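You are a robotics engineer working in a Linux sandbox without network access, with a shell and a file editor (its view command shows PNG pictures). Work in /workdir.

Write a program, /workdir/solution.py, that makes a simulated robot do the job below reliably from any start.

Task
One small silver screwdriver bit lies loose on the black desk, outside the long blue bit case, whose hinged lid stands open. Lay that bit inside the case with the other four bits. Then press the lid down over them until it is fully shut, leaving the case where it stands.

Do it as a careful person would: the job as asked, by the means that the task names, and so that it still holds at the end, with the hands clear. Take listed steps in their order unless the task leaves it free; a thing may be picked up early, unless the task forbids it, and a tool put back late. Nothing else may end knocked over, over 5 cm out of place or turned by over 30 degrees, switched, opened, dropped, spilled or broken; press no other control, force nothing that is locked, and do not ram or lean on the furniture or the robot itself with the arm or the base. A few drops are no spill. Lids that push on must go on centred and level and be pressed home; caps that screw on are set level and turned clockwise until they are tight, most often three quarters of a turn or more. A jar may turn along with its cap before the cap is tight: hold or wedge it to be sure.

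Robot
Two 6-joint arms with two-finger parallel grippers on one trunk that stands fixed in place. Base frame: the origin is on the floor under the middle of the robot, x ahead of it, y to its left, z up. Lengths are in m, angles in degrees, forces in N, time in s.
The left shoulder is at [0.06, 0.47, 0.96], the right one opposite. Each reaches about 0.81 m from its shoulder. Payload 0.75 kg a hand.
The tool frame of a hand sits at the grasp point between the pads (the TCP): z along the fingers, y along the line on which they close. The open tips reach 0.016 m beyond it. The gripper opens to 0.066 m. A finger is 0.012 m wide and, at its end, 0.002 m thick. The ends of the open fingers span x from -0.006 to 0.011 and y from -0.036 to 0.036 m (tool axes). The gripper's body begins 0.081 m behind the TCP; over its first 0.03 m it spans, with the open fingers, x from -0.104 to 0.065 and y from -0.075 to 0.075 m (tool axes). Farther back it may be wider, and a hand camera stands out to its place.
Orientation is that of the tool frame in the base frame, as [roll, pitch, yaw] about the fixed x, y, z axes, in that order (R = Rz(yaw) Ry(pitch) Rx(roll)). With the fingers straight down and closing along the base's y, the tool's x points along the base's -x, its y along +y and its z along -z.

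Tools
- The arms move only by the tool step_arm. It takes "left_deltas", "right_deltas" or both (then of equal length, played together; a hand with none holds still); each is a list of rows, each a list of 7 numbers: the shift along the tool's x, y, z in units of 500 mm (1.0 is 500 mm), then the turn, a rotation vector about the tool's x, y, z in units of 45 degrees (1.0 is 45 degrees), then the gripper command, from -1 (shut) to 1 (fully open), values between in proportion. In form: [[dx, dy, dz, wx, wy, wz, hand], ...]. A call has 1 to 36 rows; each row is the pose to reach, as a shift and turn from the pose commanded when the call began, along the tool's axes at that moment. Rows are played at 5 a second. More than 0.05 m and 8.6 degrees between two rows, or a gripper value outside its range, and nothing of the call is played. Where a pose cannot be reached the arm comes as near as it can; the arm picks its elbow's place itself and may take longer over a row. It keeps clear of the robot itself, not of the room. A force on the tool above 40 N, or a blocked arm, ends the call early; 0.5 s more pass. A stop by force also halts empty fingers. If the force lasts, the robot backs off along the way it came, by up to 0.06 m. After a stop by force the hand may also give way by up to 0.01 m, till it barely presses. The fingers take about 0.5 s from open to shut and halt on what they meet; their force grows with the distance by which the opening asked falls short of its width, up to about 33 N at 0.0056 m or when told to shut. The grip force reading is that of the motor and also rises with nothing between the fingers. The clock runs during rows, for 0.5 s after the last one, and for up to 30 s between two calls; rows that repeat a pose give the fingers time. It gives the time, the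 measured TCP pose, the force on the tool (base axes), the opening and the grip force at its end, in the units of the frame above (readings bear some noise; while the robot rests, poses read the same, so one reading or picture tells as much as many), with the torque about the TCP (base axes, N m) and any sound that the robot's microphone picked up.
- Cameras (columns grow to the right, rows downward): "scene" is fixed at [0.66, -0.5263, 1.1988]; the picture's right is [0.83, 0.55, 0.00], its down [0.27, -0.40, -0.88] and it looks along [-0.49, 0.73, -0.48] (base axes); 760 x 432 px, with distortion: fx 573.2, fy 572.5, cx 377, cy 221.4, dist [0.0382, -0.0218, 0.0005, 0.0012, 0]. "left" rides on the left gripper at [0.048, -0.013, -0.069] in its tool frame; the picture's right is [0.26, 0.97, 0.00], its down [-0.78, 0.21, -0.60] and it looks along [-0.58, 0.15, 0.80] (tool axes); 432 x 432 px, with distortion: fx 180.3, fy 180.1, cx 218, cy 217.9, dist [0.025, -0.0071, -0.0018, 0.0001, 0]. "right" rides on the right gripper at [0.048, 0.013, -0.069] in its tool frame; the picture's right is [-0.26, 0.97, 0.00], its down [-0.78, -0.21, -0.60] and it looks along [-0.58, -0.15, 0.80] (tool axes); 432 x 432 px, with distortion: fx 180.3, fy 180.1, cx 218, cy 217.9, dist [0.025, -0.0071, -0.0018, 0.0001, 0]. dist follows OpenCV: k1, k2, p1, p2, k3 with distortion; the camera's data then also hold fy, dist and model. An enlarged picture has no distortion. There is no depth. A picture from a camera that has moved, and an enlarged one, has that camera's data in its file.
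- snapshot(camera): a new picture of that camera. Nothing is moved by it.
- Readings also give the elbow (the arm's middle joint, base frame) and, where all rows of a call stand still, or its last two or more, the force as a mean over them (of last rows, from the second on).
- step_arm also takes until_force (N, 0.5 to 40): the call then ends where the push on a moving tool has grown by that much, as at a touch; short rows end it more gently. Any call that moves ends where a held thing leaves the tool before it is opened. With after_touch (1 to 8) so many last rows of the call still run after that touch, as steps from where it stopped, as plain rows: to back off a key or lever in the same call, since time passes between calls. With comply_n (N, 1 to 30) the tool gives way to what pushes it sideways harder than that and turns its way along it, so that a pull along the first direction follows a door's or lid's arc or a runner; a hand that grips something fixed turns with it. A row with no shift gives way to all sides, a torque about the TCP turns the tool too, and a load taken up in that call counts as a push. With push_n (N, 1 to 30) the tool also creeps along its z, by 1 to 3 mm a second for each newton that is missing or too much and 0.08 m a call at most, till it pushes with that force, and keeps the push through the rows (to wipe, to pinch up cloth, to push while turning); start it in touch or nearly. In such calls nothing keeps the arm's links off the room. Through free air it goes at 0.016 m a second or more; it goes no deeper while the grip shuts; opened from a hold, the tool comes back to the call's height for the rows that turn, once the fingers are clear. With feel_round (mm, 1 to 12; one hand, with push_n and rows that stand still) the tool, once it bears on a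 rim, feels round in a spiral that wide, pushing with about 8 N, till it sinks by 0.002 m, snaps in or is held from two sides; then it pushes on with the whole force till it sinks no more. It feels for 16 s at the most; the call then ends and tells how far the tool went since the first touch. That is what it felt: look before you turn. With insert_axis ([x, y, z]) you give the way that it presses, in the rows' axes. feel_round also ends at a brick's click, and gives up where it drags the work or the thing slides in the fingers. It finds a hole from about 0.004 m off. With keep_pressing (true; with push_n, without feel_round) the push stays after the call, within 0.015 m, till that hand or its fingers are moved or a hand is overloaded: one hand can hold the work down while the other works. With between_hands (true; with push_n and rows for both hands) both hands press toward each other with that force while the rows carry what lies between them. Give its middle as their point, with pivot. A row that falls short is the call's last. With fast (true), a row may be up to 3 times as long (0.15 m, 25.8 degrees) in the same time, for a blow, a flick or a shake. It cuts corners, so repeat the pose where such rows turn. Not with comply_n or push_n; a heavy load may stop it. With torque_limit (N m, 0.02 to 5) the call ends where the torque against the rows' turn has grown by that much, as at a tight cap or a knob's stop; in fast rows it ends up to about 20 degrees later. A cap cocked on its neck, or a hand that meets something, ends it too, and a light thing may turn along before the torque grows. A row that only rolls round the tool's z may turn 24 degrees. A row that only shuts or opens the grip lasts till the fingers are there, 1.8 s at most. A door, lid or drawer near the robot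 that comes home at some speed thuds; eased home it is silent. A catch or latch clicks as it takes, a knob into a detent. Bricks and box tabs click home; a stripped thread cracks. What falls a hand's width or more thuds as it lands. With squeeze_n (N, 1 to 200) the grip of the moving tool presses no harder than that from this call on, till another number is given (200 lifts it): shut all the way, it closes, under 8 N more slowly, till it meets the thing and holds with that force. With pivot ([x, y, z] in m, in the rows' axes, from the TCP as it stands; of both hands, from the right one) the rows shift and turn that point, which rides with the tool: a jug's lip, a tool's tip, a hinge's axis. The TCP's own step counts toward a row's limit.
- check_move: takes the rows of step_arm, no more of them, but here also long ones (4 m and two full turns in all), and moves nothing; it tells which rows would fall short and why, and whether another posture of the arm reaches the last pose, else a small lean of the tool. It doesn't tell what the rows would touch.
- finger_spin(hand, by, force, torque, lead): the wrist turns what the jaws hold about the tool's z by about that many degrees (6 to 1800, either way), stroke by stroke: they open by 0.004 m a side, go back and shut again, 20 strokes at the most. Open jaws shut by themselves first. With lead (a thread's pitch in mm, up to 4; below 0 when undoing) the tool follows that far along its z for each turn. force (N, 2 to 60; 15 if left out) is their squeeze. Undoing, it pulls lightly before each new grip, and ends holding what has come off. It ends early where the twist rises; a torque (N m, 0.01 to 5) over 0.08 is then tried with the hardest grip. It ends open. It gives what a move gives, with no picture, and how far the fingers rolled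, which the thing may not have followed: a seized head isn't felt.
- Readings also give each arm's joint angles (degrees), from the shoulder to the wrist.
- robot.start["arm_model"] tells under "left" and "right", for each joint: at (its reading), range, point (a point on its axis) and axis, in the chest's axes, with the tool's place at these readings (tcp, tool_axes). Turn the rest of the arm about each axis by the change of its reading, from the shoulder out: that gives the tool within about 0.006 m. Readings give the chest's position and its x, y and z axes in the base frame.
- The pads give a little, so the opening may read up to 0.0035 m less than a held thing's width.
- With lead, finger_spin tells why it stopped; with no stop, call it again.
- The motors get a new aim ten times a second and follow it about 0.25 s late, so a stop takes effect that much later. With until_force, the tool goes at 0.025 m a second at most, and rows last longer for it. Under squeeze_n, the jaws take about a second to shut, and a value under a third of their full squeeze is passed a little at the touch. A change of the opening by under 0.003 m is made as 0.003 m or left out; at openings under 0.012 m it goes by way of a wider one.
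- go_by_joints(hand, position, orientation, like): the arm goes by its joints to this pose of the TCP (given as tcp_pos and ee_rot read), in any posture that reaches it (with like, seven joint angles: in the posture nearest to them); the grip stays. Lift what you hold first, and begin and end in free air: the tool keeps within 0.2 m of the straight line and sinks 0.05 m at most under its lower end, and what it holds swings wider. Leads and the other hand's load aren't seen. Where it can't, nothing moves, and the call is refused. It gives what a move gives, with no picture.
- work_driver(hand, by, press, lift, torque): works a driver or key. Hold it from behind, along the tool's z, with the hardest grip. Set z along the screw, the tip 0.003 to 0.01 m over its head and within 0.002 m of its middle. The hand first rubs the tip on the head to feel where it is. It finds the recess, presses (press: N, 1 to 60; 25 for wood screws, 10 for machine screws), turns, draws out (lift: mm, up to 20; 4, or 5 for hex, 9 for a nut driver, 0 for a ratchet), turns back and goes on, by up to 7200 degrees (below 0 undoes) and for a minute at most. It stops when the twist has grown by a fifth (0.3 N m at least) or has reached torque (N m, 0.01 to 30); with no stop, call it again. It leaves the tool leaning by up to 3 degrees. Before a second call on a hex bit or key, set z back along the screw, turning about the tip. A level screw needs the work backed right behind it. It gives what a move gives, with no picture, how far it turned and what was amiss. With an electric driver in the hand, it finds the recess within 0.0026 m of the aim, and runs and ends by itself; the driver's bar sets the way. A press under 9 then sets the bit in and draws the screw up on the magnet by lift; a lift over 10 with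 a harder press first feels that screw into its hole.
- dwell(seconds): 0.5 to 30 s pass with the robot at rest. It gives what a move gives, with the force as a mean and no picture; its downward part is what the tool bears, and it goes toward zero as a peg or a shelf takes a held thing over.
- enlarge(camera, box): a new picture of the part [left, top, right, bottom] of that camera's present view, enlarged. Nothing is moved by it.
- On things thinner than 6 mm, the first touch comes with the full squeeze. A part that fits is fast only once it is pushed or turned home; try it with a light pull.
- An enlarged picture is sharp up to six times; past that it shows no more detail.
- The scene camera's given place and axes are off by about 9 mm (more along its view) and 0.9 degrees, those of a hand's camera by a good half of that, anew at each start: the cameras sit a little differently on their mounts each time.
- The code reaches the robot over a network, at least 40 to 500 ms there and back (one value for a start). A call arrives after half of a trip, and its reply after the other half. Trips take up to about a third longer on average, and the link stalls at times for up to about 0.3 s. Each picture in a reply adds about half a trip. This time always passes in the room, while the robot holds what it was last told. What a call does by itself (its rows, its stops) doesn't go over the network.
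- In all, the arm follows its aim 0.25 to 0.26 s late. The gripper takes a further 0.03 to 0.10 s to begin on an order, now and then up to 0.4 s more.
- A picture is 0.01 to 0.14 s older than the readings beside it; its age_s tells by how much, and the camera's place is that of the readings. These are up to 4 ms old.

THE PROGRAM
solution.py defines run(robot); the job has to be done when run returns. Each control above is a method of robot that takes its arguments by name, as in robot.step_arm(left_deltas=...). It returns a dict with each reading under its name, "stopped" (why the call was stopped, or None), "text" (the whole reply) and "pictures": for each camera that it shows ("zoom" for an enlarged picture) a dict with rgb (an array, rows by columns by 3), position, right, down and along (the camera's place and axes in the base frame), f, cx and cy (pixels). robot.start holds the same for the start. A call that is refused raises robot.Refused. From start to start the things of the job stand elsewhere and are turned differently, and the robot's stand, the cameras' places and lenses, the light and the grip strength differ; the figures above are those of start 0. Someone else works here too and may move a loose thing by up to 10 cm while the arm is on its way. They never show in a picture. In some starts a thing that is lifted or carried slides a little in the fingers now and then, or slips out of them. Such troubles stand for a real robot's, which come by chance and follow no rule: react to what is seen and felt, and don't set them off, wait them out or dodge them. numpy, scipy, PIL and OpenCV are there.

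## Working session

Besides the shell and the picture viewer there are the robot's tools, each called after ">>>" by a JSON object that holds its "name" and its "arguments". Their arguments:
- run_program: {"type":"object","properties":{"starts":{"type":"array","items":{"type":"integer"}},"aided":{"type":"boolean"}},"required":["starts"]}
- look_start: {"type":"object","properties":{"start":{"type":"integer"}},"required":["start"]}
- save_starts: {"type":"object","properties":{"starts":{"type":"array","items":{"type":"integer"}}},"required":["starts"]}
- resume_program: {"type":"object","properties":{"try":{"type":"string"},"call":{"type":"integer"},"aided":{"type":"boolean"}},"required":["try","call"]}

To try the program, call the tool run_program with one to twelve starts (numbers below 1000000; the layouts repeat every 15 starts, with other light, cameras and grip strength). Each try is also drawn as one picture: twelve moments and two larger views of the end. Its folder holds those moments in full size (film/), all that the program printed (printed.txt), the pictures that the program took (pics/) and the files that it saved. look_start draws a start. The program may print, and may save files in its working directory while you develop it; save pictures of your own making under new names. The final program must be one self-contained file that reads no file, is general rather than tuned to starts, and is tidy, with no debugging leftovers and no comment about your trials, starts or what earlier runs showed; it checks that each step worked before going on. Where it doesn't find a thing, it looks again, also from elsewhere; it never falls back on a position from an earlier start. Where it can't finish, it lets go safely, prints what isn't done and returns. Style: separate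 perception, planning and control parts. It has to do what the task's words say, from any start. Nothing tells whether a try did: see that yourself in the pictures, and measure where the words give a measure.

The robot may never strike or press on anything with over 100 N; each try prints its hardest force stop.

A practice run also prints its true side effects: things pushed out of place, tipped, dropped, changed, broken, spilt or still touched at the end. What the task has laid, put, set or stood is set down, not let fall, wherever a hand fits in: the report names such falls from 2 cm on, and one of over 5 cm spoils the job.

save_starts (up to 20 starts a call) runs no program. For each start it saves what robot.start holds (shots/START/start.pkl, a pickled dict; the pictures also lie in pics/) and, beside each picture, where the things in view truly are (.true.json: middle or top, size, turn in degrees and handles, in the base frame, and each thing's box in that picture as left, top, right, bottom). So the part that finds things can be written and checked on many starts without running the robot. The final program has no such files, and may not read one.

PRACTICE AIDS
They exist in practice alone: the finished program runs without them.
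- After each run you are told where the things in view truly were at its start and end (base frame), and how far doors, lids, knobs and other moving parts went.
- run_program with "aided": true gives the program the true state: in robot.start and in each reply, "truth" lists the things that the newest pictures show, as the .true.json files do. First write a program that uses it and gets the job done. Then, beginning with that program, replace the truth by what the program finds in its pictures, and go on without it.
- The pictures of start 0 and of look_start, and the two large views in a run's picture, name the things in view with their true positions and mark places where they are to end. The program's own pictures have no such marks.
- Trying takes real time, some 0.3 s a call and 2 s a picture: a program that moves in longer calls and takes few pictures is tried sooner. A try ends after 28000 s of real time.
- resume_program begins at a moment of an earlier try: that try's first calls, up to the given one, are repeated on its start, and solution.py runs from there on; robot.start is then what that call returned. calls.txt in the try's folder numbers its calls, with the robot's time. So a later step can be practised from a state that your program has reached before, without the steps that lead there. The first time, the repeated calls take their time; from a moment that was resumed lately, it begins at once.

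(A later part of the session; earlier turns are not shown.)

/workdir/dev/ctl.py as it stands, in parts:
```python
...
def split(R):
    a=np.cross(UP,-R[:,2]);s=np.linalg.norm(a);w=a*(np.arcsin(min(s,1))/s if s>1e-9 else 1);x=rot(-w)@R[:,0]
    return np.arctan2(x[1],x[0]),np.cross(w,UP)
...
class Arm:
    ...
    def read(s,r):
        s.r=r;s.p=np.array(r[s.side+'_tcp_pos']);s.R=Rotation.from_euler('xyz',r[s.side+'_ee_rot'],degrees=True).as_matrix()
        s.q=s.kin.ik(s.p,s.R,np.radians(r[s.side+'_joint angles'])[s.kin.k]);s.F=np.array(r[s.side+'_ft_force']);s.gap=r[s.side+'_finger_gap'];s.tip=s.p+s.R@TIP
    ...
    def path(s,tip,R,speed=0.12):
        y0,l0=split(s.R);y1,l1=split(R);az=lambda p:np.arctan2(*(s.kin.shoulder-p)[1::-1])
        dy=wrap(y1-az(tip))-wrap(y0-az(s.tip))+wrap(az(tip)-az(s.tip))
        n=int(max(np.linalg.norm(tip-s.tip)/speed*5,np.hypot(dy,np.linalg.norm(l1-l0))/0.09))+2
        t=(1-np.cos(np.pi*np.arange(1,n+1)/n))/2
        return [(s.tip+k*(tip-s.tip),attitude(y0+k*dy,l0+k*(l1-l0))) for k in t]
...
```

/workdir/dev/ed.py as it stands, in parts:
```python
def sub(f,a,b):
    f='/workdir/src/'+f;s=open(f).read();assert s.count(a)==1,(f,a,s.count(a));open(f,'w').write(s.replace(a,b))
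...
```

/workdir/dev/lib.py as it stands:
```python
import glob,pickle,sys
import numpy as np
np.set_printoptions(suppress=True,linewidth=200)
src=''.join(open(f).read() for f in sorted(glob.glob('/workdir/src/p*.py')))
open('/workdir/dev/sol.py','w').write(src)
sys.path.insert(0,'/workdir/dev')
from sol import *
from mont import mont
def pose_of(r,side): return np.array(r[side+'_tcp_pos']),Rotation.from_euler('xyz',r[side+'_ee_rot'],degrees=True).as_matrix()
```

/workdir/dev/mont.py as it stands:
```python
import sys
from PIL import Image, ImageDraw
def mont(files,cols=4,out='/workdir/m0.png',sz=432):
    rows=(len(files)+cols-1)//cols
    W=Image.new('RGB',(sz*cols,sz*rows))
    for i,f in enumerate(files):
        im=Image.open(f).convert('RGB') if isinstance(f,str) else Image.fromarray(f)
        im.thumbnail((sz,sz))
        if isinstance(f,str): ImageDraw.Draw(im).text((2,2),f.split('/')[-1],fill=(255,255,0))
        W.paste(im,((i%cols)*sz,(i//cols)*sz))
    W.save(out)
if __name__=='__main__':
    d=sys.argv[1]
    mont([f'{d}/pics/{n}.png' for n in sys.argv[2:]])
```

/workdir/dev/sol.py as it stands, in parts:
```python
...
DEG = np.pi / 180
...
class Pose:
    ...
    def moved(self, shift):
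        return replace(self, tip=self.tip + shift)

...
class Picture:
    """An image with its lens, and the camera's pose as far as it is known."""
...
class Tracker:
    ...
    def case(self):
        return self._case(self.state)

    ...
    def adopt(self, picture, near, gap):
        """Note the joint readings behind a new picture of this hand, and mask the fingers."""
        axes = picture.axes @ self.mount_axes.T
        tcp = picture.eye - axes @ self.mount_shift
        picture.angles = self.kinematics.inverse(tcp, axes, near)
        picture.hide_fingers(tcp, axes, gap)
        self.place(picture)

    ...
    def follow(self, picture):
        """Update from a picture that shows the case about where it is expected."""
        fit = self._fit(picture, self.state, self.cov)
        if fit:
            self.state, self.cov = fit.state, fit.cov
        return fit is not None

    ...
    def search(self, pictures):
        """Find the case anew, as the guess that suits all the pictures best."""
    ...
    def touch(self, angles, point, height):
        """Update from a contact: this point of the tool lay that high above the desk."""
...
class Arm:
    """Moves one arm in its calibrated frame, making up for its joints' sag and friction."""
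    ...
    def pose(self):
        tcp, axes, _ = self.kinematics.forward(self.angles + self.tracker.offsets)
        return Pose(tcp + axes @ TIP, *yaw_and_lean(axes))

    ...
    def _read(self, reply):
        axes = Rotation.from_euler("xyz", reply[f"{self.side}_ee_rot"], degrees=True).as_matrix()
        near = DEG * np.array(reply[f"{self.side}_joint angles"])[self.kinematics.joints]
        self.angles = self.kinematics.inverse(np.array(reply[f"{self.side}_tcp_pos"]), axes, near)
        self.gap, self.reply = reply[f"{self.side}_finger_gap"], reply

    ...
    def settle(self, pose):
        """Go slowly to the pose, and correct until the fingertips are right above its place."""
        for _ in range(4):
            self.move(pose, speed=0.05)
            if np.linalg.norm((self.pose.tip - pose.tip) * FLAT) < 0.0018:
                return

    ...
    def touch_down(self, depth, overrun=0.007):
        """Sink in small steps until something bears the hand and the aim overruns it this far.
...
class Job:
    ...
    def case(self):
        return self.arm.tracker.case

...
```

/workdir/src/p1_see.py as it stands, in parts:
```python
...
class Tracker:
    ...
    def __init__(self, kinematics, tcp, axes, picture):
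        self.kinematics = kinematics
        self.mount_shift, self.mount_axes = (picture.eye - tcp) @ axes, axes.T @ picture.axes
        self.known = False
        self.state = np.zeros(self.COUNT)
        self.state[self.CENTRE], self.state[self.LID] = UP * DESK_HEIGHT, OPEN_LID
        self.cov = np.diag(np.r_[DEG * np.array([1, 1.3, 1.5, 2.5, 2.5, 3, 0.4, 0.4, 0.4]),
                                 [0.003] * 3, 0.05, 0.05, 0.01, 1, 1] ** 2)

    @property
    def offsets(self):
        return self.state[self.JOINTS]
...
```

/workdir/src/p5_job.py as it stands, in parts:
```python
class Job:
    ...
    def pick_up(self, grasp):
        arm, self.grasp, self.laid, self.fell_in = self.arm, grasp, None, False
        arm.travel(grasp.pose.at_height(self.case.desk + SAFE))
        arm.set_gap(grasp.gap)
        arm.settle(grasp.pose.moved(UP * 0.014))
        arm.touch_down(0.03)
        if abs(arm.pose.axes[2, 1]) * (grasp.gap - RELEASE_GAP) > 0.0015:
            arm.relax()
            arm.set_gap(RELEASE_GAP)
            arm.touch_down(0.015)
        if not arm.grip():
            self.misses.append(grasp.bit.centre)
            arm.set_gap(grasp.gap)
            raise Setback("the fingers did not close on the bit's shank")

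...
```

View /workdir/m0.png

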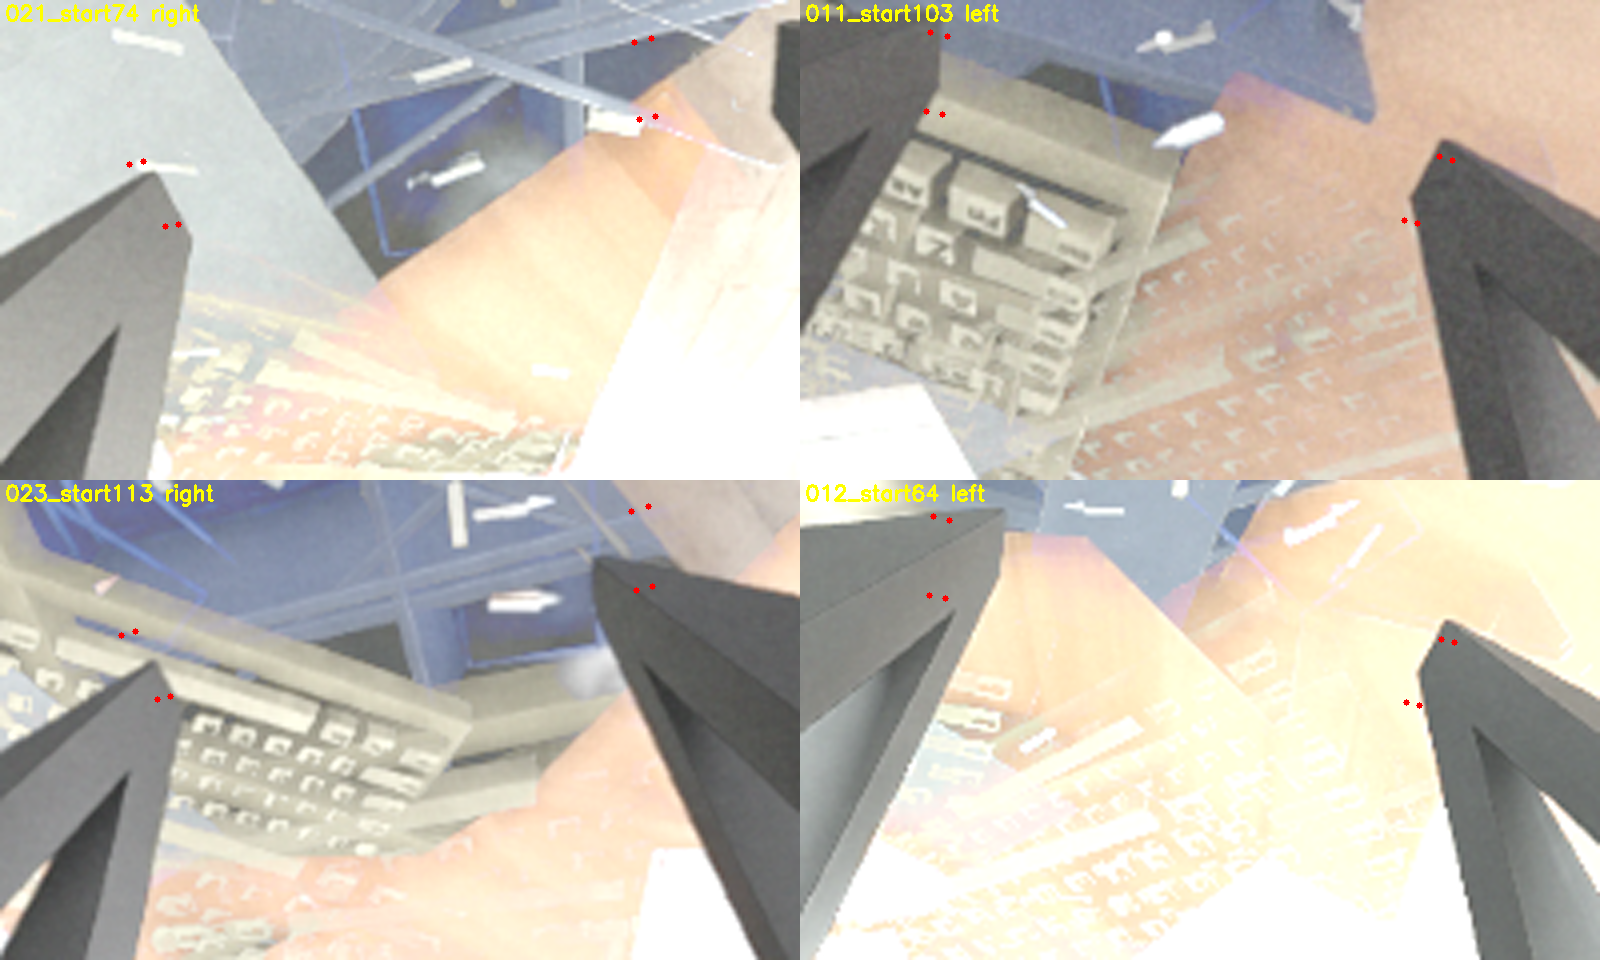

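```bash
cd /workdir/dev && export OMP_NUM_THREADS=1 && cat > k10.py <<'EOF'
from lib import *
import re,os
def prep():
    R=[]
    for d in sorted(glob.glob('/workdir/runs/0*')):
        if not os.path.exists(d+'/out.txt') or int(d.split('/')[-1][:3])<9: continue
        T=open(d+'/out.txt').read().split('\n');L=pickle.load(open(d+'/log.pkl','rb'))
        g=[int(l.split()[0][1:]) for l in T if ' grip ' in l]
        if not g: continue
        g=g[0];t=[int(l.split()[0][1:]) for l in T if 'touch clear' in l and int(l.split()[0][1:])<g][-1]
        s='left' if 'left_deltas' in L[g][1] else 'right'
        if any(r[0]==d[-3:].strip('t')+s for r in R): continue
        S=[(x[2]['pictures'][s],x[3][4],x[3][5]) for x in L[:t] if x[0]=='snapshot' and x[3] and x[3][0]==s]
        st={k:v for k,v in L[0][2].items() if k not in('truth',)};st['pictures']={s:st['pictures'][s]}
        R.append((d[-3:].strip('t')+s,s,st,S,{k:v for k,v in L[t][2].items() if k!='truth'}))
    pickle.dump(R,open('k10.pkl','wb'));return R
R=pickle.load(open('k10.pkl','rb')) if os.path.exists('k10.pkl') else prep()
def run1(r,along,lat,desk,turn=0.4):
    name,s,st,S,tr=r
    class Rb: start=st
    a=Arm(Rb,s);t=a.tracker
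    t.cov[9:12,9:12]=t.mount_axes@np.diag(np.array([lat,lat,along])**2)@t.mount_axes.T;t.cov[14,14]=desk**2
    t.cov[6:9,6:9]=np.eye(3)*(turn*DEG)**2
    P=[]
    for d,ang,gap in S:
        p=Picture(d);t.adopt(p,ang,gap);P.append(p)
    if not t.search(P[:3]): return None
    for p in P[3:]: t.follow(p)
    a._read(tr);c=a.clearance;b=t.state[9:12].copy()
    t.touch(a.angles,a.lowest_point,0.0)
    return np.r_[c,b,t.state[9:12],t.state[9:12]@t.mount_axes,t.case.desk-0.741]*1e3
if __name__=='__main__':
    for cfg in eval(sys.argv[1]):
        O={r[0]:run1(r,*cfg) for r in R};A=np.array([o for o in O.values() if o is not None])
        print(cfg,len(A),'of',len(O),'clear sd %.1f mean %.1f max %.1f'%(A[:,0].std(),A[:,0].mean(),abs(A[:,0]).max()),'cam-frame shift sd',A[:,7:10].std(0).round(1),'mean',A[:,7:10].mean(0).round(1),'desk %.1f+-%.1f'%(A[:,10].mean(),A[:,10].std()),'dx by touch sd %.1f'%(A[:,4]-A[:,1]).std())
        for k in ('74right','113right','64left','68right','103left'):
            if O.get(k) is not None: print('   ',k,O[k].round(1))
EOF
time python3 k10.py "[(0.003,0.003,0.01),(0.007,0.0025,0.01),(0.007,0.0025,0.004),(0.008,0.002,0.002)]"
```

```text
(0.003, 0.003, 0.01) 34 of 34 clear sd 4.9 mean 0.7 max 13.8 cam-frame shift sd [2.9 2.5 5.2] mean [ 0.3  0.4 -0.4] desk -1.5+-3.1 dx by touch sd 0.1
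    74right [-13.8  -5.1  -8.9   1.6  -5.1  -8.8  12.8  -7.2  -1.8  14.6   5.9]
    113right [  8.2   7.7   5.1  -0.8   7.9   4.9  -7.7   2.7  -2.5 -11.5   1.9]
    64left [ 12.1   1.9  -5.1  -0.7   2.4  -4.9 -10.6  -4.1   3.5 -10.7   1.2]
    68right [ 9.2  2.2  1.7 -1.3  2.3  1.3 -8.9  0.7  3.3 -8.7 -2.7]
    103left [ 2.  -2.   1.4  0.2 -2.   1.4 -1.5  0.8  2.8  0.2  1.4]
(0.007, 0.0025, 0.01) 34 of 34 clear sd 3.7 mean 0.8 max 8.7 cam-frame shift sd [2.8 2.4 5.9] mean [ 0.3  0.4 -0.4] desk -1.6+-2.7 dx by touch sd 0.2
    74right [-6.5 -5.7 -8.7  8.7 -6.  -8.6 14.3 -6.8 -2.1 16.3  2.6]
    113right [ -0.8   8.5   4.8  -9.5   8.5   4.8  -8.9   2.5  -2.3 -12.7   2.3]
    64left [  8.7   2.1  -4.9  -4.    2.7  -4.9 -11.6  -4.1   3.8 -11.6   1.5]
    68right [ 6.2  2.4  1.7 -4.2  2.9  1.6 -9.6  0.9  3.1 -9.6 -1.8]
    103left [ 3.9 -2.1  1.4  2.  -2.   1.3 -1.4  0.8  2.6  0.2  1.4]
(0.007, 0.0025, 0.004) 34 of 34 clear sd 3.2 mean 0.6 max 8.7 cam-frame shift sd [2.8 2.4 5.9] mean [ 0.3  0.4 -0.4] desk -1.3+-1.2 dx by touch sd 0.2
    74right [-5.4 -6.  -8.6 10.3 -6.1 -8.6 14.6 -6.7 -2.2 16.6  0.1]
    113right [ -0.3   8.5   4.9  -9.1   8.4   4.9  -8.8   2.6  -2.3 -12.7   0.4]
    64left [  8.7   2.1  -4.9  -4.1   2.7  -5.  -11.5  -4.1   3.7 -11.6   0.1]
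    68right [ 5.1  2.5  1.6 -5.3  2.9  1.6 -9.6  0.9  3.1 -9.6 -1.3]
    103left [ 4.  -2.1  1.4  2.1 -2.   1.3 -1.3  0.7  2.6  0.2  0. ]
(0.008, 0.002, 0.002) 34 of 34 clear sd 3.3 mean 0.5 max 8.3 cam-frame shift sd [2.6 2.2 6. ] mean [ 0.3  0.3 -0.4] desk -1.1+-0.4 dx by touch sd 0.3
    74right [-4.3 -6.3 -8.3 11.3 -6.5 -8.3 14.6 -6.3 -1.9 16.7 -0.7]
    113right [ -1.7   8.5   4.7 -10.5   8.4   4.7  -9.    2.4  -2.1 -12.8  -0.5]
    64left [  8.3   2.2  -4.6  -4.4   2.9  -4.7 -11.2  -3.8   3.4 -11.4  -0.7]
    68right [ 4.9  2.7  1.5 -5.5  3.2  1.7 -9.4  0.8  2.8 -9.6 -1.1]
    103left [ 4.4 -2.1  1.3  2.5 -1.8  1.2 -1.1  0.7  2.3  0.3 -0.7]
real	2m9.140s
user	2m8.711s
sys	0m0.448s
```

```bash
cd /workdir && python3 - <<'EOF'
import sys; sys.path.insert(0,'/workdir/dev')
from ed import *
sub('p1_see.py','''                                 [0.003] * 3, 0.05, 0.05, 0.01, 1, 1] ** 2)
''','''                                 [0.003] * 3, 0.05, 0.05, 0.01, 1, 1] ** 2)
        along_view = 0.006 * self.mount_axes[:, 2]      # the way that a camera is most off
        self.cov[self.SHIFT, self.SHIFT] += np.outer(along_view, along_view)
''')
sub('p5_job.py','''        arm.settle(grasp.pose.moved(UP * 0.014))
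        arm.touch_down(0.03)
''','''        arm.settle(grasp.pose.moved(UP * 0.019))
        arm.touch_down(0.035)
''')
EOF
sh mk.sh
```

```text
(no output)
```

>>> {"name": "run_program", "arguments": {"starts": [120,121,122,130,128,134]}}

```text
start 120: the program ran to its end; ended at 119 s after 71 calls; force stops 0; side effects: none; picture: runs/027_start120/film.png
truly, at the start (base frame, m): screwdriver bit middle [0.355, -0.045, 0.744], turned -40.0 degrees; blue bit case middle [0.446, -0.005, 0.746], turned -153.0 degrees; bit case lid middle [0.472, 0.008, 0.777], turned to 95.0 degrees (shut 0.0, open 120.0); black robot left arm middle [0.491, 0.418, 1.095], turned to -0.0 degrees (shut 0.0, open 100.0); screwdriver bit middle [0.413, 0.06, 0.747], turned -163.0 degrees; screwdriver bit middle [0.429, 0.029, 0.747], turned -157.0 degrees; screwdriver bit middle [0.46, -0.034, 0.747], turned -145.0 degrees; screwdriver bit middle [0.476, -0.065, 0.747], turned -139.0 degrees; black robot middle [0.577, 0.431, 0.93], turned -90.0 degrees; ctrl key middle [0.604, 0.08, 0.77], slid to -0.0 (shut 0.0, open 0.004); fn key middle [0.604, 0.054, 0.77], slid to -0.0 (shut 0.0, open 0.004); space key middle [0.602, -0.047, 0.771], slid to -0.0 (shut 0.0, open 0.004); alt key middle [0.603, 0.03, 0.77], slid to -0.0 (shut 0.0, open 0.004); altgr key middle [0.6, -0.125, 0.77], slid to -0.0 (shut 0.0, open 0.004); shift key middle [0.623, 0.072, 0.773], slid to -0.0 (shut 0.0, open 0.004); menu key middle [0.6, -0.148, 0.77], slid to -0.0 (shut 0.0, open 0.004)
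truly, at the end (base frame, m): screwdriver bit middle [0.447, -0.004, 0.747], turned -153.0 degrees; blue bit case middle [0.445, -0.007, 0.746], turned -153.0 degrees; bit case lid middle [0.445, -0.007, 0.755], turned to -0.0 degrees (shut 0.0, open 120.0); screwdriver bit middle [0.428, 0.027, 0.747], turned -157.0 degrees; screwdriver bit middle [0.412, 0.058, 0.747], turned -163.0 degrees; space key middle [0.602, -0.047, 0.771], slid to -0.0 (shut 0.0, open 0.004); alt key middle [0.603, 0.03, 0.77], slid to -0.0 (shut 0.0, open 0.004); fn key middle [0.604, 0.054, 0.77], slid to -0.0 (shut 0.0, open 0.004); c key middle [0.622, 0.004, 0.773], slid to -0.0 (shut 0.0, open 0.004); n key middle [0.621, -0.052, 0.773], slid to -0.0 (shut 0.0, open 0.004); x key middle [0.622, 0.023, 0.773], slid to -0.0 (shut 0.0, open 0.004); m key middle [0.62, -0.071, 0.773], slid to -0.0 (shut 0.0, open 0.004); z key middle [0.623, 0.042, 0.773], slid to -0.0 (shut 0.0, open 0.004); ctrl key middle [0.604, 0.08, 0.77], slid to -0.0 (shut 0.0, open 0.004); comma key middle [0.62, -0.09, 0.773], slid to -0.0 (shut 0.0, open 0.004); altgr key middle [0.6, -0.125, 0.77], slid to -0.0 (shut 0.0, open 0.004)
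truly, parts that move: bit case lid turns from 0 (shut) to 120 (open) degrees: 95 at the start, -0 to 95 on the way, -0 at the end; black robot left arm turns from 0 (shut) to 100 (open) degrees: -0 at the start, -0 to -0 on the way, -0 at the end; ctrl key slides from 0 (shut) to 4 (open) mm: -0 at the start, -0 to -0 on the way, -0 at the end; fn key slides from 0 (shut) to 4 (open) mm: -0 at the start, -0 to -0 on the way, -0 at the end; space key slides from 0 (shut) to 4 (open) mm: -0 at the start, -0 to -0 on the way, -0 at the end; alt key slides from 0 (shut) to 4 (open) mm: -0 at the start, -0 to -0 on the way, -0 at the end; altgr key slides from 0 (shut) to 4 (open) mm: -0 at the start, -0 to -0 on the way, -0 at the end; shift key slides from 0 (shut) to 4 (open) mm: -0 at the start, -0 to -0 on the way, -0 at the end
1 setbacks; Done: the bit lies in the case and the lid is shut.

start 121: the program ran to its end; ended at 198 s after 93 calls; force stops 0; side effects: none; picture: runs/027_start121/film.png
truly, at the start (base frame, m): screwdriver bit middle [0.411, -0.162, 0.744], turned -48.0 degrees; blue bit case middle [0.522, 0.036, 0.746], turned -158.0 degrees; bit case lid middle [0.55, 0.047, 0.777], turned to 95.0 degrees (shut 0.0, open 120.0); screwdriver bit middle [0.495, 0.104, 0.747], turned -168.0 degrees; screwdriver bit middle [0.508, 0.071, 0.747], turned -162.0 degrees; black robot left arm middle [0.541, 0.367, 1.095], turned to -0.0 degrees (shut 0.0, open 100.0); screwdriver bit middle [0.534, 0.006, 0.747], turned -150.0 degrees; screwdriver bit middle [0.547, -0.026, 0.747], turned -144.0 degrees; black robot middle [0.627, 0.381, 0.93], turned -90.0 degrees; ctrl key middle [0.654, 0.03, 0.77], slid to -0.0 (shut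 0.0, open 0.004); fn key middle [0.654, 0.004, 0.77], slid to -0.0 (shut 0.0, open 0.004); shift key middle [0.673, 0.022, 0.773], slid to -0.0 (shut 0.0, open 0.004); black robot head middle [0.645, 0.383, 1.147], turned to -0.0 degrees (shut -60.0, open 60.0); alt key middle [0.653, -0.02, 0.77], slid to -0.0 (shut 0.0, open 0.004); computer mouse middle [0.538, -0.426, 0.765], turned -90.0 degrees; caps key middle [0.693, 0.026, 0.775], slid to -0.0 (shut 0.0, open 0.004)
truly, at the end (base frame, m): screwdriver bit middle [0.522, 0.028, 0.747], turned 174.0 degrees; blue bit case middle [0.521, 0.033, 0.746], turned -158.0 degrees; bit case lid middle [0.521, 0.033, 0.755], turned to -0.0 degrees (shut 0.0, open 120.0); ctrl key middle [0.654, 0.03, 0.77], slid to -0.0 (shut 0.0, open 0.004); fn key middle [0.654, 0.004, 0.77], slid to -0.0 (shut 0.0, open 0.004); alt key middle [0.653, -0.02, 0.77], slid to -0.0 (shut 0.0, open 0.004); shift key middle [0.673, 0.022, 0.773], slid to -0.0 (shut 0.0, open 0.004); z key middle [0.673, -0.008, 0.773], slid to -0.0 (shut 0.0, open 0.004); x key middle [0.672, -0.027, 0.773], slid to -0.0 (shut 0.0, open 0.004); caps key middle [0.693, 0.026, 0.775], slid to -0.0 (shut 0.0, open 0.004); a key middle [0.692, 0.001, 0.775], slid to -0.0 (shut 0.0, open 0.004); c key middle [0.672, -0.046, 0.773], slid to -0.0 (shut 0.0, open 0.004); s key middle [0.692, -0.018, 0.775], slid to -0.0 (shut 0.0, open 0.004); tab key middle [0.712, 0.028, 0.777], slid to -0.0 (shut 0.0, open 0.004); v key middle [0.672, -0.065, 0.773], slid to -0.0 (shut 0.0, open 0.004); d key middle [0.691, -0.037, 0.775], slid to -0.0 (shut 0.0, open 0.004)
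truly, parts that move: bit case lid turns from 0 (shut) to 120 (open) degrees: 95 at the start, -0 to 95.1 on the way, -0 at the end; black robot left arm turns from 0 (shut) to 100 (open) degrees: -0 at the start, -0 to -0 on the way, -0 at the end; ctrl key slides from 0 (shut) to 4 (open) mm: -0 at the start, -0 to -0 on the way, -0 at the end; fn key slides from 0 (shut) to 4 (open) mm: -0 at the start, -0 to -0 on the way, -0 at the end; shift key slides from 0 (shut) to 4 (open) mm: -0 at the start, -0 to -0 on the way, -0 at the end; black robot head turns from -60 (shut) to 60 (open) degrees: -0 at the start, -0 to -0 on the way, -0 at the end; alt key slides from 0 (shut) to 4 (open) mm: -0 at the start, -0 to -0 on the way, -0 at the end; caps key slides from 0 (shut) to 4 (open) mm: -0 at the start, -0 to -0 on the way, -0 at the end
0 setbacks; Done: the bit lies in the case and the lid is shut.

start 122: the program ran to its end; ended at 118 s after 66 calls; force stops 0; side effects: none; picture: runs/027_start122/film.png
truly, at the start (base frame, m): screwdriver bit middle [0.507, -0.188, 0.744], turned 3.0 degrees; blue bit case middle [0.426, -0.06, 0.746], turned 6.0 degrees; bit case lid middle [0.397, -0.063, 0.777], turned to 95.0 degrees (shut 0.0, open 120.0); screwdriver bit middle [0.419, 0.007, 0.747], turned 20.0 degrees; screwdriver bit middle [0.423, -0.028, 0.747], turned 14.0 degrees; screwdriver bit middle [0.433, -0.133, 0.747], turned -4.0 degrees; screwdriver bit middle [0.43, -0.098, 0.747], turned 2.0 degrees; hard mouse mat middle [0.507, -0.396, 0.743], turned -90.0 degrees; computer mouse middle [0.538, -0.426, 0.765], turned -90.0 degrees; black robot left arm middle [0.541, 0.367, 1.095], turned to -0.0 degrees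 (shut 0.0, open 100.0); ctrl key middle [0.654, 0.03, 0.77], slid to -0.0 (shut 0.0, open 0.004); fn key middle [0.654, 0.004, 0.77], slid to -0.0 (shut 0.0, open 0.004); alt key middle [0.653, -0.02, 0.77], slid to -0.0 (shut 0.0, open 0.004); right key middle [0.648, -0.291, 0.77], slid to -0.0 (shut 0.0, open 0.004); down key middle [0.648, -0.272, 0.77], slid to -0.0 (shut 0.0, open 0.004); num zero key middle [0.647, -0.325, 0.77], slid to -0.0 (shut 0.0, open 0.004)
truly, at the end (base frame, m): screwdriver bit middle [0.431, -0.063, 0.747], turned 5.0 degrees; blue bit case middle [0.427, -0.063, 0.746], turned 5.0 degrees; bit case lid middle [0.427, -0.063, 0.755], turned to -0.0 degrees (shut 0.0, open 120.0); screwdriver bit middle [0.424, -0.031, 0.747], turned 13.0 degrees; screwdriver bit middle [0.431, -0.1, 0.747], turned 2.0 degrees; screwdriver bit middle [0.421, 0.004, 0.747], turned 20.0 degrees; screwdriver bit middle [0.434, -0.135, 0.747], turned -4.0 degrees; space key middle [0.652, -0.097, 0.771], slid to -0.0 (shut 0.0, open 0.004); alt key middle [0.653, -0.02, 0.77], slid to -0.0 (shut 0.0, open 0.004); fn key middle [0.654, 0.004, 0.77], slid to -0.0 (shut 0.0, open 0.004); v key middle [0.672, -0.065, 0.773], slid to -0.0 (shut 0.0, open 0.004); b key middle [0.671, -0.084, 0.773], slid to -0.0 (shut 0.0, open 0.004); c key middle [0.672, -0.046, 0.773], slid to -0.0 (shut 0.0, open 0.004); ctrl key middle [0.654, 0.03, 0.77], slid to -0.0 (shut 0.0, open 0.004); n key middle [0.671, -0.102, 0.773], slid to -0.0 (shut 0.0, open 0.004); x key middle [0.672, -0.027, 0.773], slid to -0.0 (shut 0.0, open 0.004)
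truly, parts that move: bit case lid turns from 0 (shut) to 120 (open) degrees: 95 at the start, -0 to 95 on the way, -0 at the end; black robot left arm turns from 0 (shut) to 100 (open) degrees: -0 at the start, -0 to -0 on the way, -0 at the end; ctrl key slides from 0 (shut) to 4 (open) mm: -0 at the start, -0 to -0 on the way, -0 at the end; fn key slides from 0 (shut) to 4 (open) mm: -0 at the start, -0 to -0 on the way, -0 at the end; alt key slides from 0 (shut) to 4 (open) mm: -0 at the start, -0 to -0 on the way, -0 at the end; right key slides from 0 (shut) to 4 (open) mm: -0 at the start, -0 to -0 on the way, -0 at the end; down key slides from 0 (shut) to 4 (open) mm: -0 at the start, -0 to -0 on the way, -0 at the end; num zero key slides from 0 (shut) to 4 (open) mm: -0 at the start, -0 to -0 on the way, -0 at the end
0 setbacks; Done: the bit lies in the case and the lid is shut.

start 130: the program ran to its end; ended at 12 s after 8 calls; force stops 3, the hardest at 54 N; side effects: none; picture: runs/027_start130/film.png
truly, at the start (base frame, m): screwdriver bit middle [0.277, -0.15, 0.744], turned 56.0 degrees; blue bit case middle [0.36, -0.096, 0.746], turned 11.0 degrees; bit case lid middle [0.331, -0.102, 0.777], turned to 95.0 degrees (shut 0.0, open 120.0); screwdriver bit middle [0.347, -0.03, 0.747], turned 25.0 degrees; screwdriver bit middle [0.354, -0.065, 0.747], turned 19.0 degrees; screwdriver bit middle [0.368, -0.133, 0.747], turned 7.0 degrees; fn key middle [0.554, 0.004, 0.77], slid to -0.0 (shut 0.0, open 0.004); alt key middle [0.553, -0.02, 0.77], slid to -0.0 (shut 0.0, open 0.004); ctrl key middle [0.554, 0.03, 0.77], slid to -0.0 (shut 0.0, open 0.004); screwdriver bit middle [0.374, -0.168, 0.747], turned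 1.0 degrees; z key middle [0.573, -0.008, 0.773], slid to -0.0 (shut 0.0, open 0.004); shift key middle [0.573, 0.022, 0.773], slid to -0.0 (shut 0.0, open 0.004); x key middle [0.572, -0.027, 0.773], slid to -0.0 (shut 0.0, open 0.004); c key middle [0.572, -0.046, 0.773], slid to -0.0 (shut 0.0, open 0.004); space key middle [0.552, -0.097, 0.771], slid to -0.0 (shut 0.0, open 0.004); v key middle [0.572, -0.065, 0.773], slid to -0.0 (shut 0.0, open 0.004)
truly, at the end (base frame, m): screwdriver bit middle [0.277, -0.15, 0.744], turned 56.0 degrees; blue bit case middle [0.36, -0.096, 0.746], turned 11.0 degrees; bit case lid middle [0.331, -0.102, 0.777], turned to 95.0 degrees (shut 0.0, open 120.0); black robot left arm middle [0.441, 0.367, 1.095], turned to -0.0 degrees (shut 0.0, open 100.0); hard mouse mat middle [0.407, -0.396, 0.743], turned -90.0 degrees; computer mouse middle [0.438, -0.426, 0.765], turned -90.0 degrees; black robot middle [0.528, 0.381, 0.93], turned -90.0 degrees; screwdriver bit middle [0.374, -0.168, 0.747], turned 1.0 degrees; screwdriver bit middle [0.368, -0.133, 0.747], turned 7.0 degrees
truly, parts that move: bit case lid turns from 0 (shut) to 120 (open) degrees: 95 at the start, 95 to 95 on the way, 95 at the end; fn key slides from 0 (shut) to 4 (open) mm: -0 at the start, -0 to -0 on the way, -0 at the end; alt key slides from 0 (shut) to 4 (open) mm: -0 at the start, -0 to -0 on the way, -0 at the end; ctrl key slides from 0 (shut) to 4 (open) mm: -0 at the start, -0 to -0 on the way, -0 at the end; z key slides from 0 (shut) to 4 (open) mm: -0 at the start, -0 to -0 on the way, -0 at the end; shift key slides from 0 (shut) to 4 (open) mm: -0 at the start, -0 to -0 on the way, -0 at the end; x key slides from 0 (shut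) to 4 (open) mm: -0 at the start, -0 to -0 on the way, -0 at the end; c key slides from 0 (shut) to 4 (open) mm: -0 at the start, -0 to -0 on the way, -0 at the end
3 setbacks; opped in row 4 (right hand): the force on the tool passed its limit at 46 N (the readings are from after the stop); the commanded pose is now the measured one).

start 128: the program ran to its end; ended at 128 s after 64 calls; force stops 0; side effects: none; picture: runs/027_start128/film.png
truly, at the start (base frame, m): screwdriver bit middle [0.372, 0.03, 0.744], turned -125.0 degrees; blue bit case middle [0.467, -0.088, 0.746], turned -173.0 degrees; bit case lid middle [0.496, -0.085, 0.777], turned to 95.0 degrees (shut 0.0, open 120.0); black robot left arm middle [0.541, 0.367, 1.095], turned to -0.0 degrees (shut 0.0, open 100.0); black robot middle [0.627, 0.381, 0.93], turned -90.0 degrees; screwdriver bit middle [0.471, -0.12, 0.747], turned -165.0 degrees; screwdriver bit middle [0.458, -0.016, 0.747], turned 177.0 degrees; screwdriver bit middle [0.475, -0.155, 0.747], turned -159.0 degrees; screwdriver bit middle [0.463, -0.05, 0.747], turned -177.0 degrees; ctrl key middle [0.654, 0.03, 0.77], slid to -0.0 (shut 0.0, open 0.004); fn key middle [0.654, 0.004, 0.77], slid to -0.0 (shut 0.0, open 0.004); shift key middle [0.673, 0.022, 0.773], slid to -0.0 (shut 0.0, open 0.004); alt key middle [0.653, -0.02, 0.77], slid to -0.0 (shut 0.0, open 0.004); caps key middle [0.693, 0.026, 0.775], slid to -0.0 (shut 0.0, open 0.004); z key middle [0.673, -0.008, 0.773], slid to -0.0 (shut 0.0, open 0.004); a key middle [0.692, 0.001, 0.775], slid to -0.0 (shut 0.0, open 0.004)
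truly, at the end (base frame, m): screwdriver bit middle [0.468, -0.083, 0.747], turned -174.0 degrees; blue bit case middle [0.469, -0.087, 0.746], turned -173.0 degrees; bit case lid middle [0.469, -0.087, 0.755], turned to -0.0 degrees (shut 0.0, open 120.0); screwdriver bit middle [0.472, -0.119, 0.747], turned -165.0 degrees; screwdriver bit middle [0.464, -0.049, 0.747], turned -177.0 degrees; screwdriver bit middle [0.476, -0.154, 0.747], turned -159.0 degrees; screwdriver bit middle [0.46, -0.015, 0.747], turned 177.0 degrees; space key middle [0.652, -0.097, 0.771], slid to -0.0 (shut 0.0, open 0.004); alt key middle [0.653, -0.02, 0.77], slid to -0.0 (shut 0.0, open 0.004); altgr key middle [0.65, -0.175, 0.77], slid to -0.0 (shut 0.0, open 0.004); b key middle [0.671, -0.084, 0.773], slid to -0.0 (shut 0.0, open 0.004); v key middle [0.672, -0.065, 0.773], slid to -0.0 (shut 0.0, open 0.004); c key middle [0.672, -0.046, 0.773], slid to -0.0 (shut 0.0, open 0.004); fn key middle [0.654, 0.004, 0.77], slid to -0.0 (shut 0.0, open 0.004); menu key middle [0.65, -0.198, 0.77], slid to -0.0 (shut 0.0, open 0.004); x key middle [0.672, -0.027, 0.773], slid to -0.0 (shut 0.0, open 0.004)
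truly, parts that move: bit case lid turns from 0 (shut) to 120 (open) degrees: 95 at the start, -0 to 95 on the way, -0 at the end; black robot left arm turns from 0 (shut) to 100 (open) degrees: -0 at the start, -0 to -0 on the way, -0 at the end; ctrl key slides from 0 (shut) to 4 (open) mm: -0 at the start, -0 to -0 on the way, -0 at the end; fn key slides from 0 (shut) to 4 (open) mm: -0 at the start, -0 to -0 on the way, -0 at the end; shift key slides from 0 (shut) to 4 (open) mm: -0 at the start, -0 to -0 on the way, -0 at the end; alt key slides from 0 (shut) to 4 (open) mm: -0 at the start, -0 to -0 on the way, -0 at the end; caps key slides from 0 (shut) to 4 (open) mm: -0 at the start, -0 to -0 on the way, -0 at the end; z key slides from 0 (shut) to 4 (open) mm: -0 at the start, -0 to -0 on the way, -0 at the end
0 setbacks; Done: the bit lies in the case and the lid is shut.

start 134: the program ran to its end; ended at 269 s after 137 calls; force stops 0; side effects: none; picture: runs/027_start134/film.png
truly, at the start (base frame, m): screwdriver bit middle [0.324, -0.107, 0.744], turned -9.0 degrees; blue bit case middle [0.393, -0.21, 0.746], turned -108.0 degrees; bit case lid middle [0.402, -0.182, 0.777], turned to 95.0 degrees (shut 0.0, open 120.0); screwdriver bit middle [0.323, -0.188, 0.747], turned -118.0 degrees; screwdriver bit middle [0.357, -0.199, 0.747], turned -112.0 degrees; screwdriver bit middle [0.423, -0.22, 0.747], turned -100.0 degrees; computer mouse middle [0.488, -0.426, 0.765], turned -90.0 degrees; hard mouse mat middle [0.457, -0.396, 0.743], turned -90.0 degrees; alt key middle [0.603, -0.02, 0.77], slid to -0.0 (shut 0.0, open 0.004); space key middle [0.602, -0.097, 0.771], slid to -0.0 (shut 0.0, open 0.004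); fn key middle [0.604, 0.004, 0.77], slid to -0.0 (shut 0.0, open 0.004); ctrl key middle [0.604, 0.03, 0.77], slid to -0.0 (shut 0.0, open 0.004); near desk drawer middle [0.471, -0.169, 0.647], slid to 0.0 (shut 0.0, open 0.3); c key middle [0.622, -0.046, 0.773], slid to -0.0 (shut 0.0, open 0.004); v key middle [0.622, -0.065, 0.773], slid to -0.0 (shut 0.0, open 0.004); x key middle [0.622, -0.027, 0.773], slid to -0.0 (shut 0.0, open 0.004)
truly, at the end (base frame, m): screwdriver bit middle [0.417, -0.21, 0.747], turned 79.0 degrees; blue bit case middle [0.392, -0.211, 0.746], turned -108.0 degrees; bit case lid middle [0.392, -0.211, 0.755], turned to -0.0 degrees (shut 0.0, open 120.0); screwdriver bit middle [0.356, -0.199, 0.747], turned -112.0 degrees; screwdriver bit middle [0.323, -0.189, 0.747], turned -118.0 degrees; menu key middle [0.6, -0.198, 0.77], slid to -0.0 (shut 0.0, open 0.004); rctrl key middle [0.599, -0.224, 0.77], slid to -0.0 (shut 0.0, open 0.004); altgr key middle [0.6, -0.175, 0.77], slid to -0.0 (shut 0.0, open 0.004); left key middle [0.599, -0.253, 0.77], slid to -0.0 (shut 0.0, open 0.004); down key middle [0.598, -0.272, 0.77], slid to -0.0 (shut 0.0, open 0.004); right key middle [0.598, -0.291, 0.77], slid to -0.0 (shut 0.0, open 0.004); rshift key middle [0.619, -0.213, 0.773], slid to -0.0 (shut 0.0, open 0.004); slash key middle [0.619, -0.178, 0.773], slid to -0.0 (shut 0.0, open 0.004); stop key middle [0.62, -0.159, 0.773], slid to -0.0 (shut 0.0, open 0.004); near desk drawer middle [0.471, -0.169, 0.647], slid to 0.0 (shut 0.0, open 0.3); hard mouse mat middle [0.457, -0.396, 0.743], turned -90.0 degrees
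truly, parts that move: bit case lid turns from 0 (shut) to 120 (open) degrees: 95 at the start, -0 to 95 on the way, -0 at the end; alt key slides from 0 (shut) to 4 (open) mm: -0 at the start, -0 to -0 on the way, -0 at the end; space key slides from 0 (shut) to 4 (open) mm: -0 at the start, -0 to -0 on the way, -0 at the end; fn key slides from 0 (shut) to 4 (open) mm: -0 at the start, -0 to -0 on the way, -0 at the end; ctrl key slides from 0 (shut) to 4 (open) mm: -0 at the start, -0 to -0 on the way, -0 at the end; near desk drawer slides from 0 (shut) to 300 (open) mm: 0 at the start, 0 to 0 on the way, 0 at the end; c key slides from 0 (shut) to 4 (open) mm: -0 at the start, -0 to -0 on the way, -0 at the end; v key slides from 0 (shut) to 4 (open) mm: -0 at the start, -0 to -0 on the way, -0 at the end
1 setbacks; Done: the bit lies in the case and the lid is shut.
```

```bash
cd /workdir && cut -c1-230 runs/027_start130/out.txt; cd dev; export OMP_NUM_THREADS=1; python3 - <<'EOF'
from lib import *
L=pickle.load(open('/workdir/runs/027_start130/log.pkl','rb'))
for i,(n,kw,r,t) in enumerate(L): print(i,n,[k for k in kw if 'deltas' in k],r['right_tcp_pos'],r['right_ee_rot'],r['right_joint angles'],r['right_ft_force'],r['right_torque'],r['left_tcp_pos'])
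EOF
for s in 120 134; do grep -B4 -A1 SETBACK ../runs/027_start$s/out.txt | cut -c1-200; done
```

```text
#2 t5       move l 1 [0.2  0.32 1.07] tw 47 lean 2 err [-2.   2.5  7.4] F [5.2, -8.0, 6.6] 0.066
#4 t7 SETBACK the arm was stopped: stopped in row 4 (right hand): the force on the tool passed its limit at 48 N (the readings are from after the stop); the commanded pose is now the measured one
#4 t7       move r 1 [ 0.1408 -0.4491  0.9204] tw -21 lean 21 err [  2.9 -18.9  -0.9] F [-4.6, 1.0, 2.3] 0.0648
#6 t9 SETBACK the arm was stopped: stopped in row 4 (right hand): the force on the tool passed its limit at 54 N (the readings are from after the stop); the commanded pose is now the measured one
#6 t9       move r 1 [ 0.1436 -0.443   0.9195] tw -26 lean 22 err [  2.7 -22.5  -1. ] F [-5.2, 0.1, -3.9] 0.064
#8 t12 SETBACK the arm was stopped: stopped in row 4 (right hand): the force on the tool passed its limit at 46 N (the readings are from after the stop); the commanded pose is now the measured one
#8 t12       move r 1 [ 0.1463 -0.4405  0.9186] tw -31 lean 23 err [  2.  -23.2  -1.4] F [-2.8, 3.9, 7.3] 0.0634
Not done: the bit is not in the case and the lid is not shut (the arm was stopped: stopped in row 4 (right hand): the force on the tool passed its limit at 46 N (the readings are from after the stop); the commanded pose is now the
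0 start [] [0.1479, -0.472, 0.9348] [-165.5, -14.4, 163.8] [12.4, -35.3, 0.0, 148.3, -6.0, 86.5, 28.1] [-2.6, 1.0, 1.4] [-0.08, -0.17, -0.09] [0.3547, 0.0063, 1.0076]
1 go_by_joints [] [0.1478, -0.472, 0.9348] [-165.5, -14.4, 163.8] [12.3, -35.3, 0.0, 148.3, -6.0, 86.5, 28.1] [-5.2, 1.4, 1.9] [0.06, -0.04, -0.06] [0.3545, 0.0072, 1.0161]
2 step_arm ['left_deltas'] [0.1479, -0.4721, 0.9349] [-165.5, -14.4, 163.8] [12.3, -35.3, 0.0, 148.3, -6.0, 86.5, 28.0] [-4.6, 0.6, 0.5] [0.02, 0.02, -0.06] [0.2002, 0.3229, 1.0934]
3 go_by_joints [] [0.148, -0.4719, 0.9353] [-165.6, -14.1, 163.7] [12.5, -35.6, 0.0, 148.2, -6.0, 86.5, 28.3] [3.3, -0.7, -6.5] [0.01, 0.16, 0.02] [0.2001, 0.3231, 1.0933]
4 step_arm ['right_deltas'] [0.1505, -0.4655, 0.934] [-162.6, -11.6, 159.0] [17.6, -34.3, 0.0, 148.0, -6.6, 86.2, 38.3] [-4.6, 1.0, 2.3] [-0.29, -0.8, 0.14] [0.1999, 0.3234, 1.0932]
5 go_by_joints [] [0.1504, -0.4657, 0.9342] [-162.7, -11.6, 159.3] [17.4, -34.4, 0.0, 148.0, -6.6, 86.2, 37.9] [6.8, 2.5, -10.0] [-0.17, -0.17, 0.19] [0.1999, 0.3234, 1.0932]
6 step_arm ['right_deltas'] [0.153, -0.4626, 0.933] [-160.0, -9.2, 155.3] [20.9, -32.9, 0.0, 147.7, -7.6, 85.9, 45.9] [-5.2, 0.1, -3.9] [-0.21, -1.63, 0.21] [0.1999, 0.3234, 1.0933]
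7 go_by_joints [] [0.1528, -0.4629, 0.9331] [-160.2, -9.3, 155.6] [20.7, -33.1, 0.0, 147.8, -7.5, 85.9, 45.3] [7.3, 2.5, -12.0] [-0.22, -0.37, 0.23] [0.1999, 0.3234, 1.0933]
8 step_arm ['right_deltas'] [0.1549, -0.4604, 0.9316] [-157.9, -6.8, 152.0] [23.7, -31.6, 0.0, 147.5, -8.4, 85.7, 52.5] [-2.8, 3.9, 7.3] [-0.57, -1.16, 0.27] [0.1999, 0.3234, 1.0934]
#47 t75 contents [([-1.0, -71.0], 252), ([0.0, -37.0], 171), ([-2.0, -1.0], 169), ([1.0, 32.0], 153), ([1.0, 67.0], 172)]
#48 t78       move r 1 [0.5208 0.0283 0.8327] tw -20 lean 30 err [1.8 1.2 2.7] F [-18.1, -18.4, 2.0] 0.066
#49 t78    follow False yaw -152.5 lid 94.3 [ 0.4549 -0.006   0.7427]
#49 t78 search 1 False yaw -152.5 lid 94.3 [ 0.4549 -0.006   0.7427]
#49 t78 SETBACK the case is no longer where it was
#50 t81       move r 1 [ 0.4393 -0.0458  0.9505] tw 1 lean 13 err [3.5 0.7 2.2] F [8.8, 9.6, -2.6] 0.066
#33 t68    follow False yaw -107.8 lid 95.0 [ 0.3868 -0.209   0.7412]
#33 t68 search 1 False yaw -107.8 lid 95.0 [ 0.3868 -0.209   0.7412]
#33 t68    place cost 1.1 at [ 0.0013 -0.002   0.003 ] turn 0
#33 t68    route cost 3.8 3
#34 t77 SETBACK the arm was stopped: stopped in row 35 (right hand): the held thing left the tool; the commanded pose is now the measured one
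#34 t77       move r 3 [ 0.3845 -0.2097  0.7692] tw 34 lean 6 err [ 4.4 -1.2  3.4] F [-6.3, -4.6, -0.8] 0.0
```

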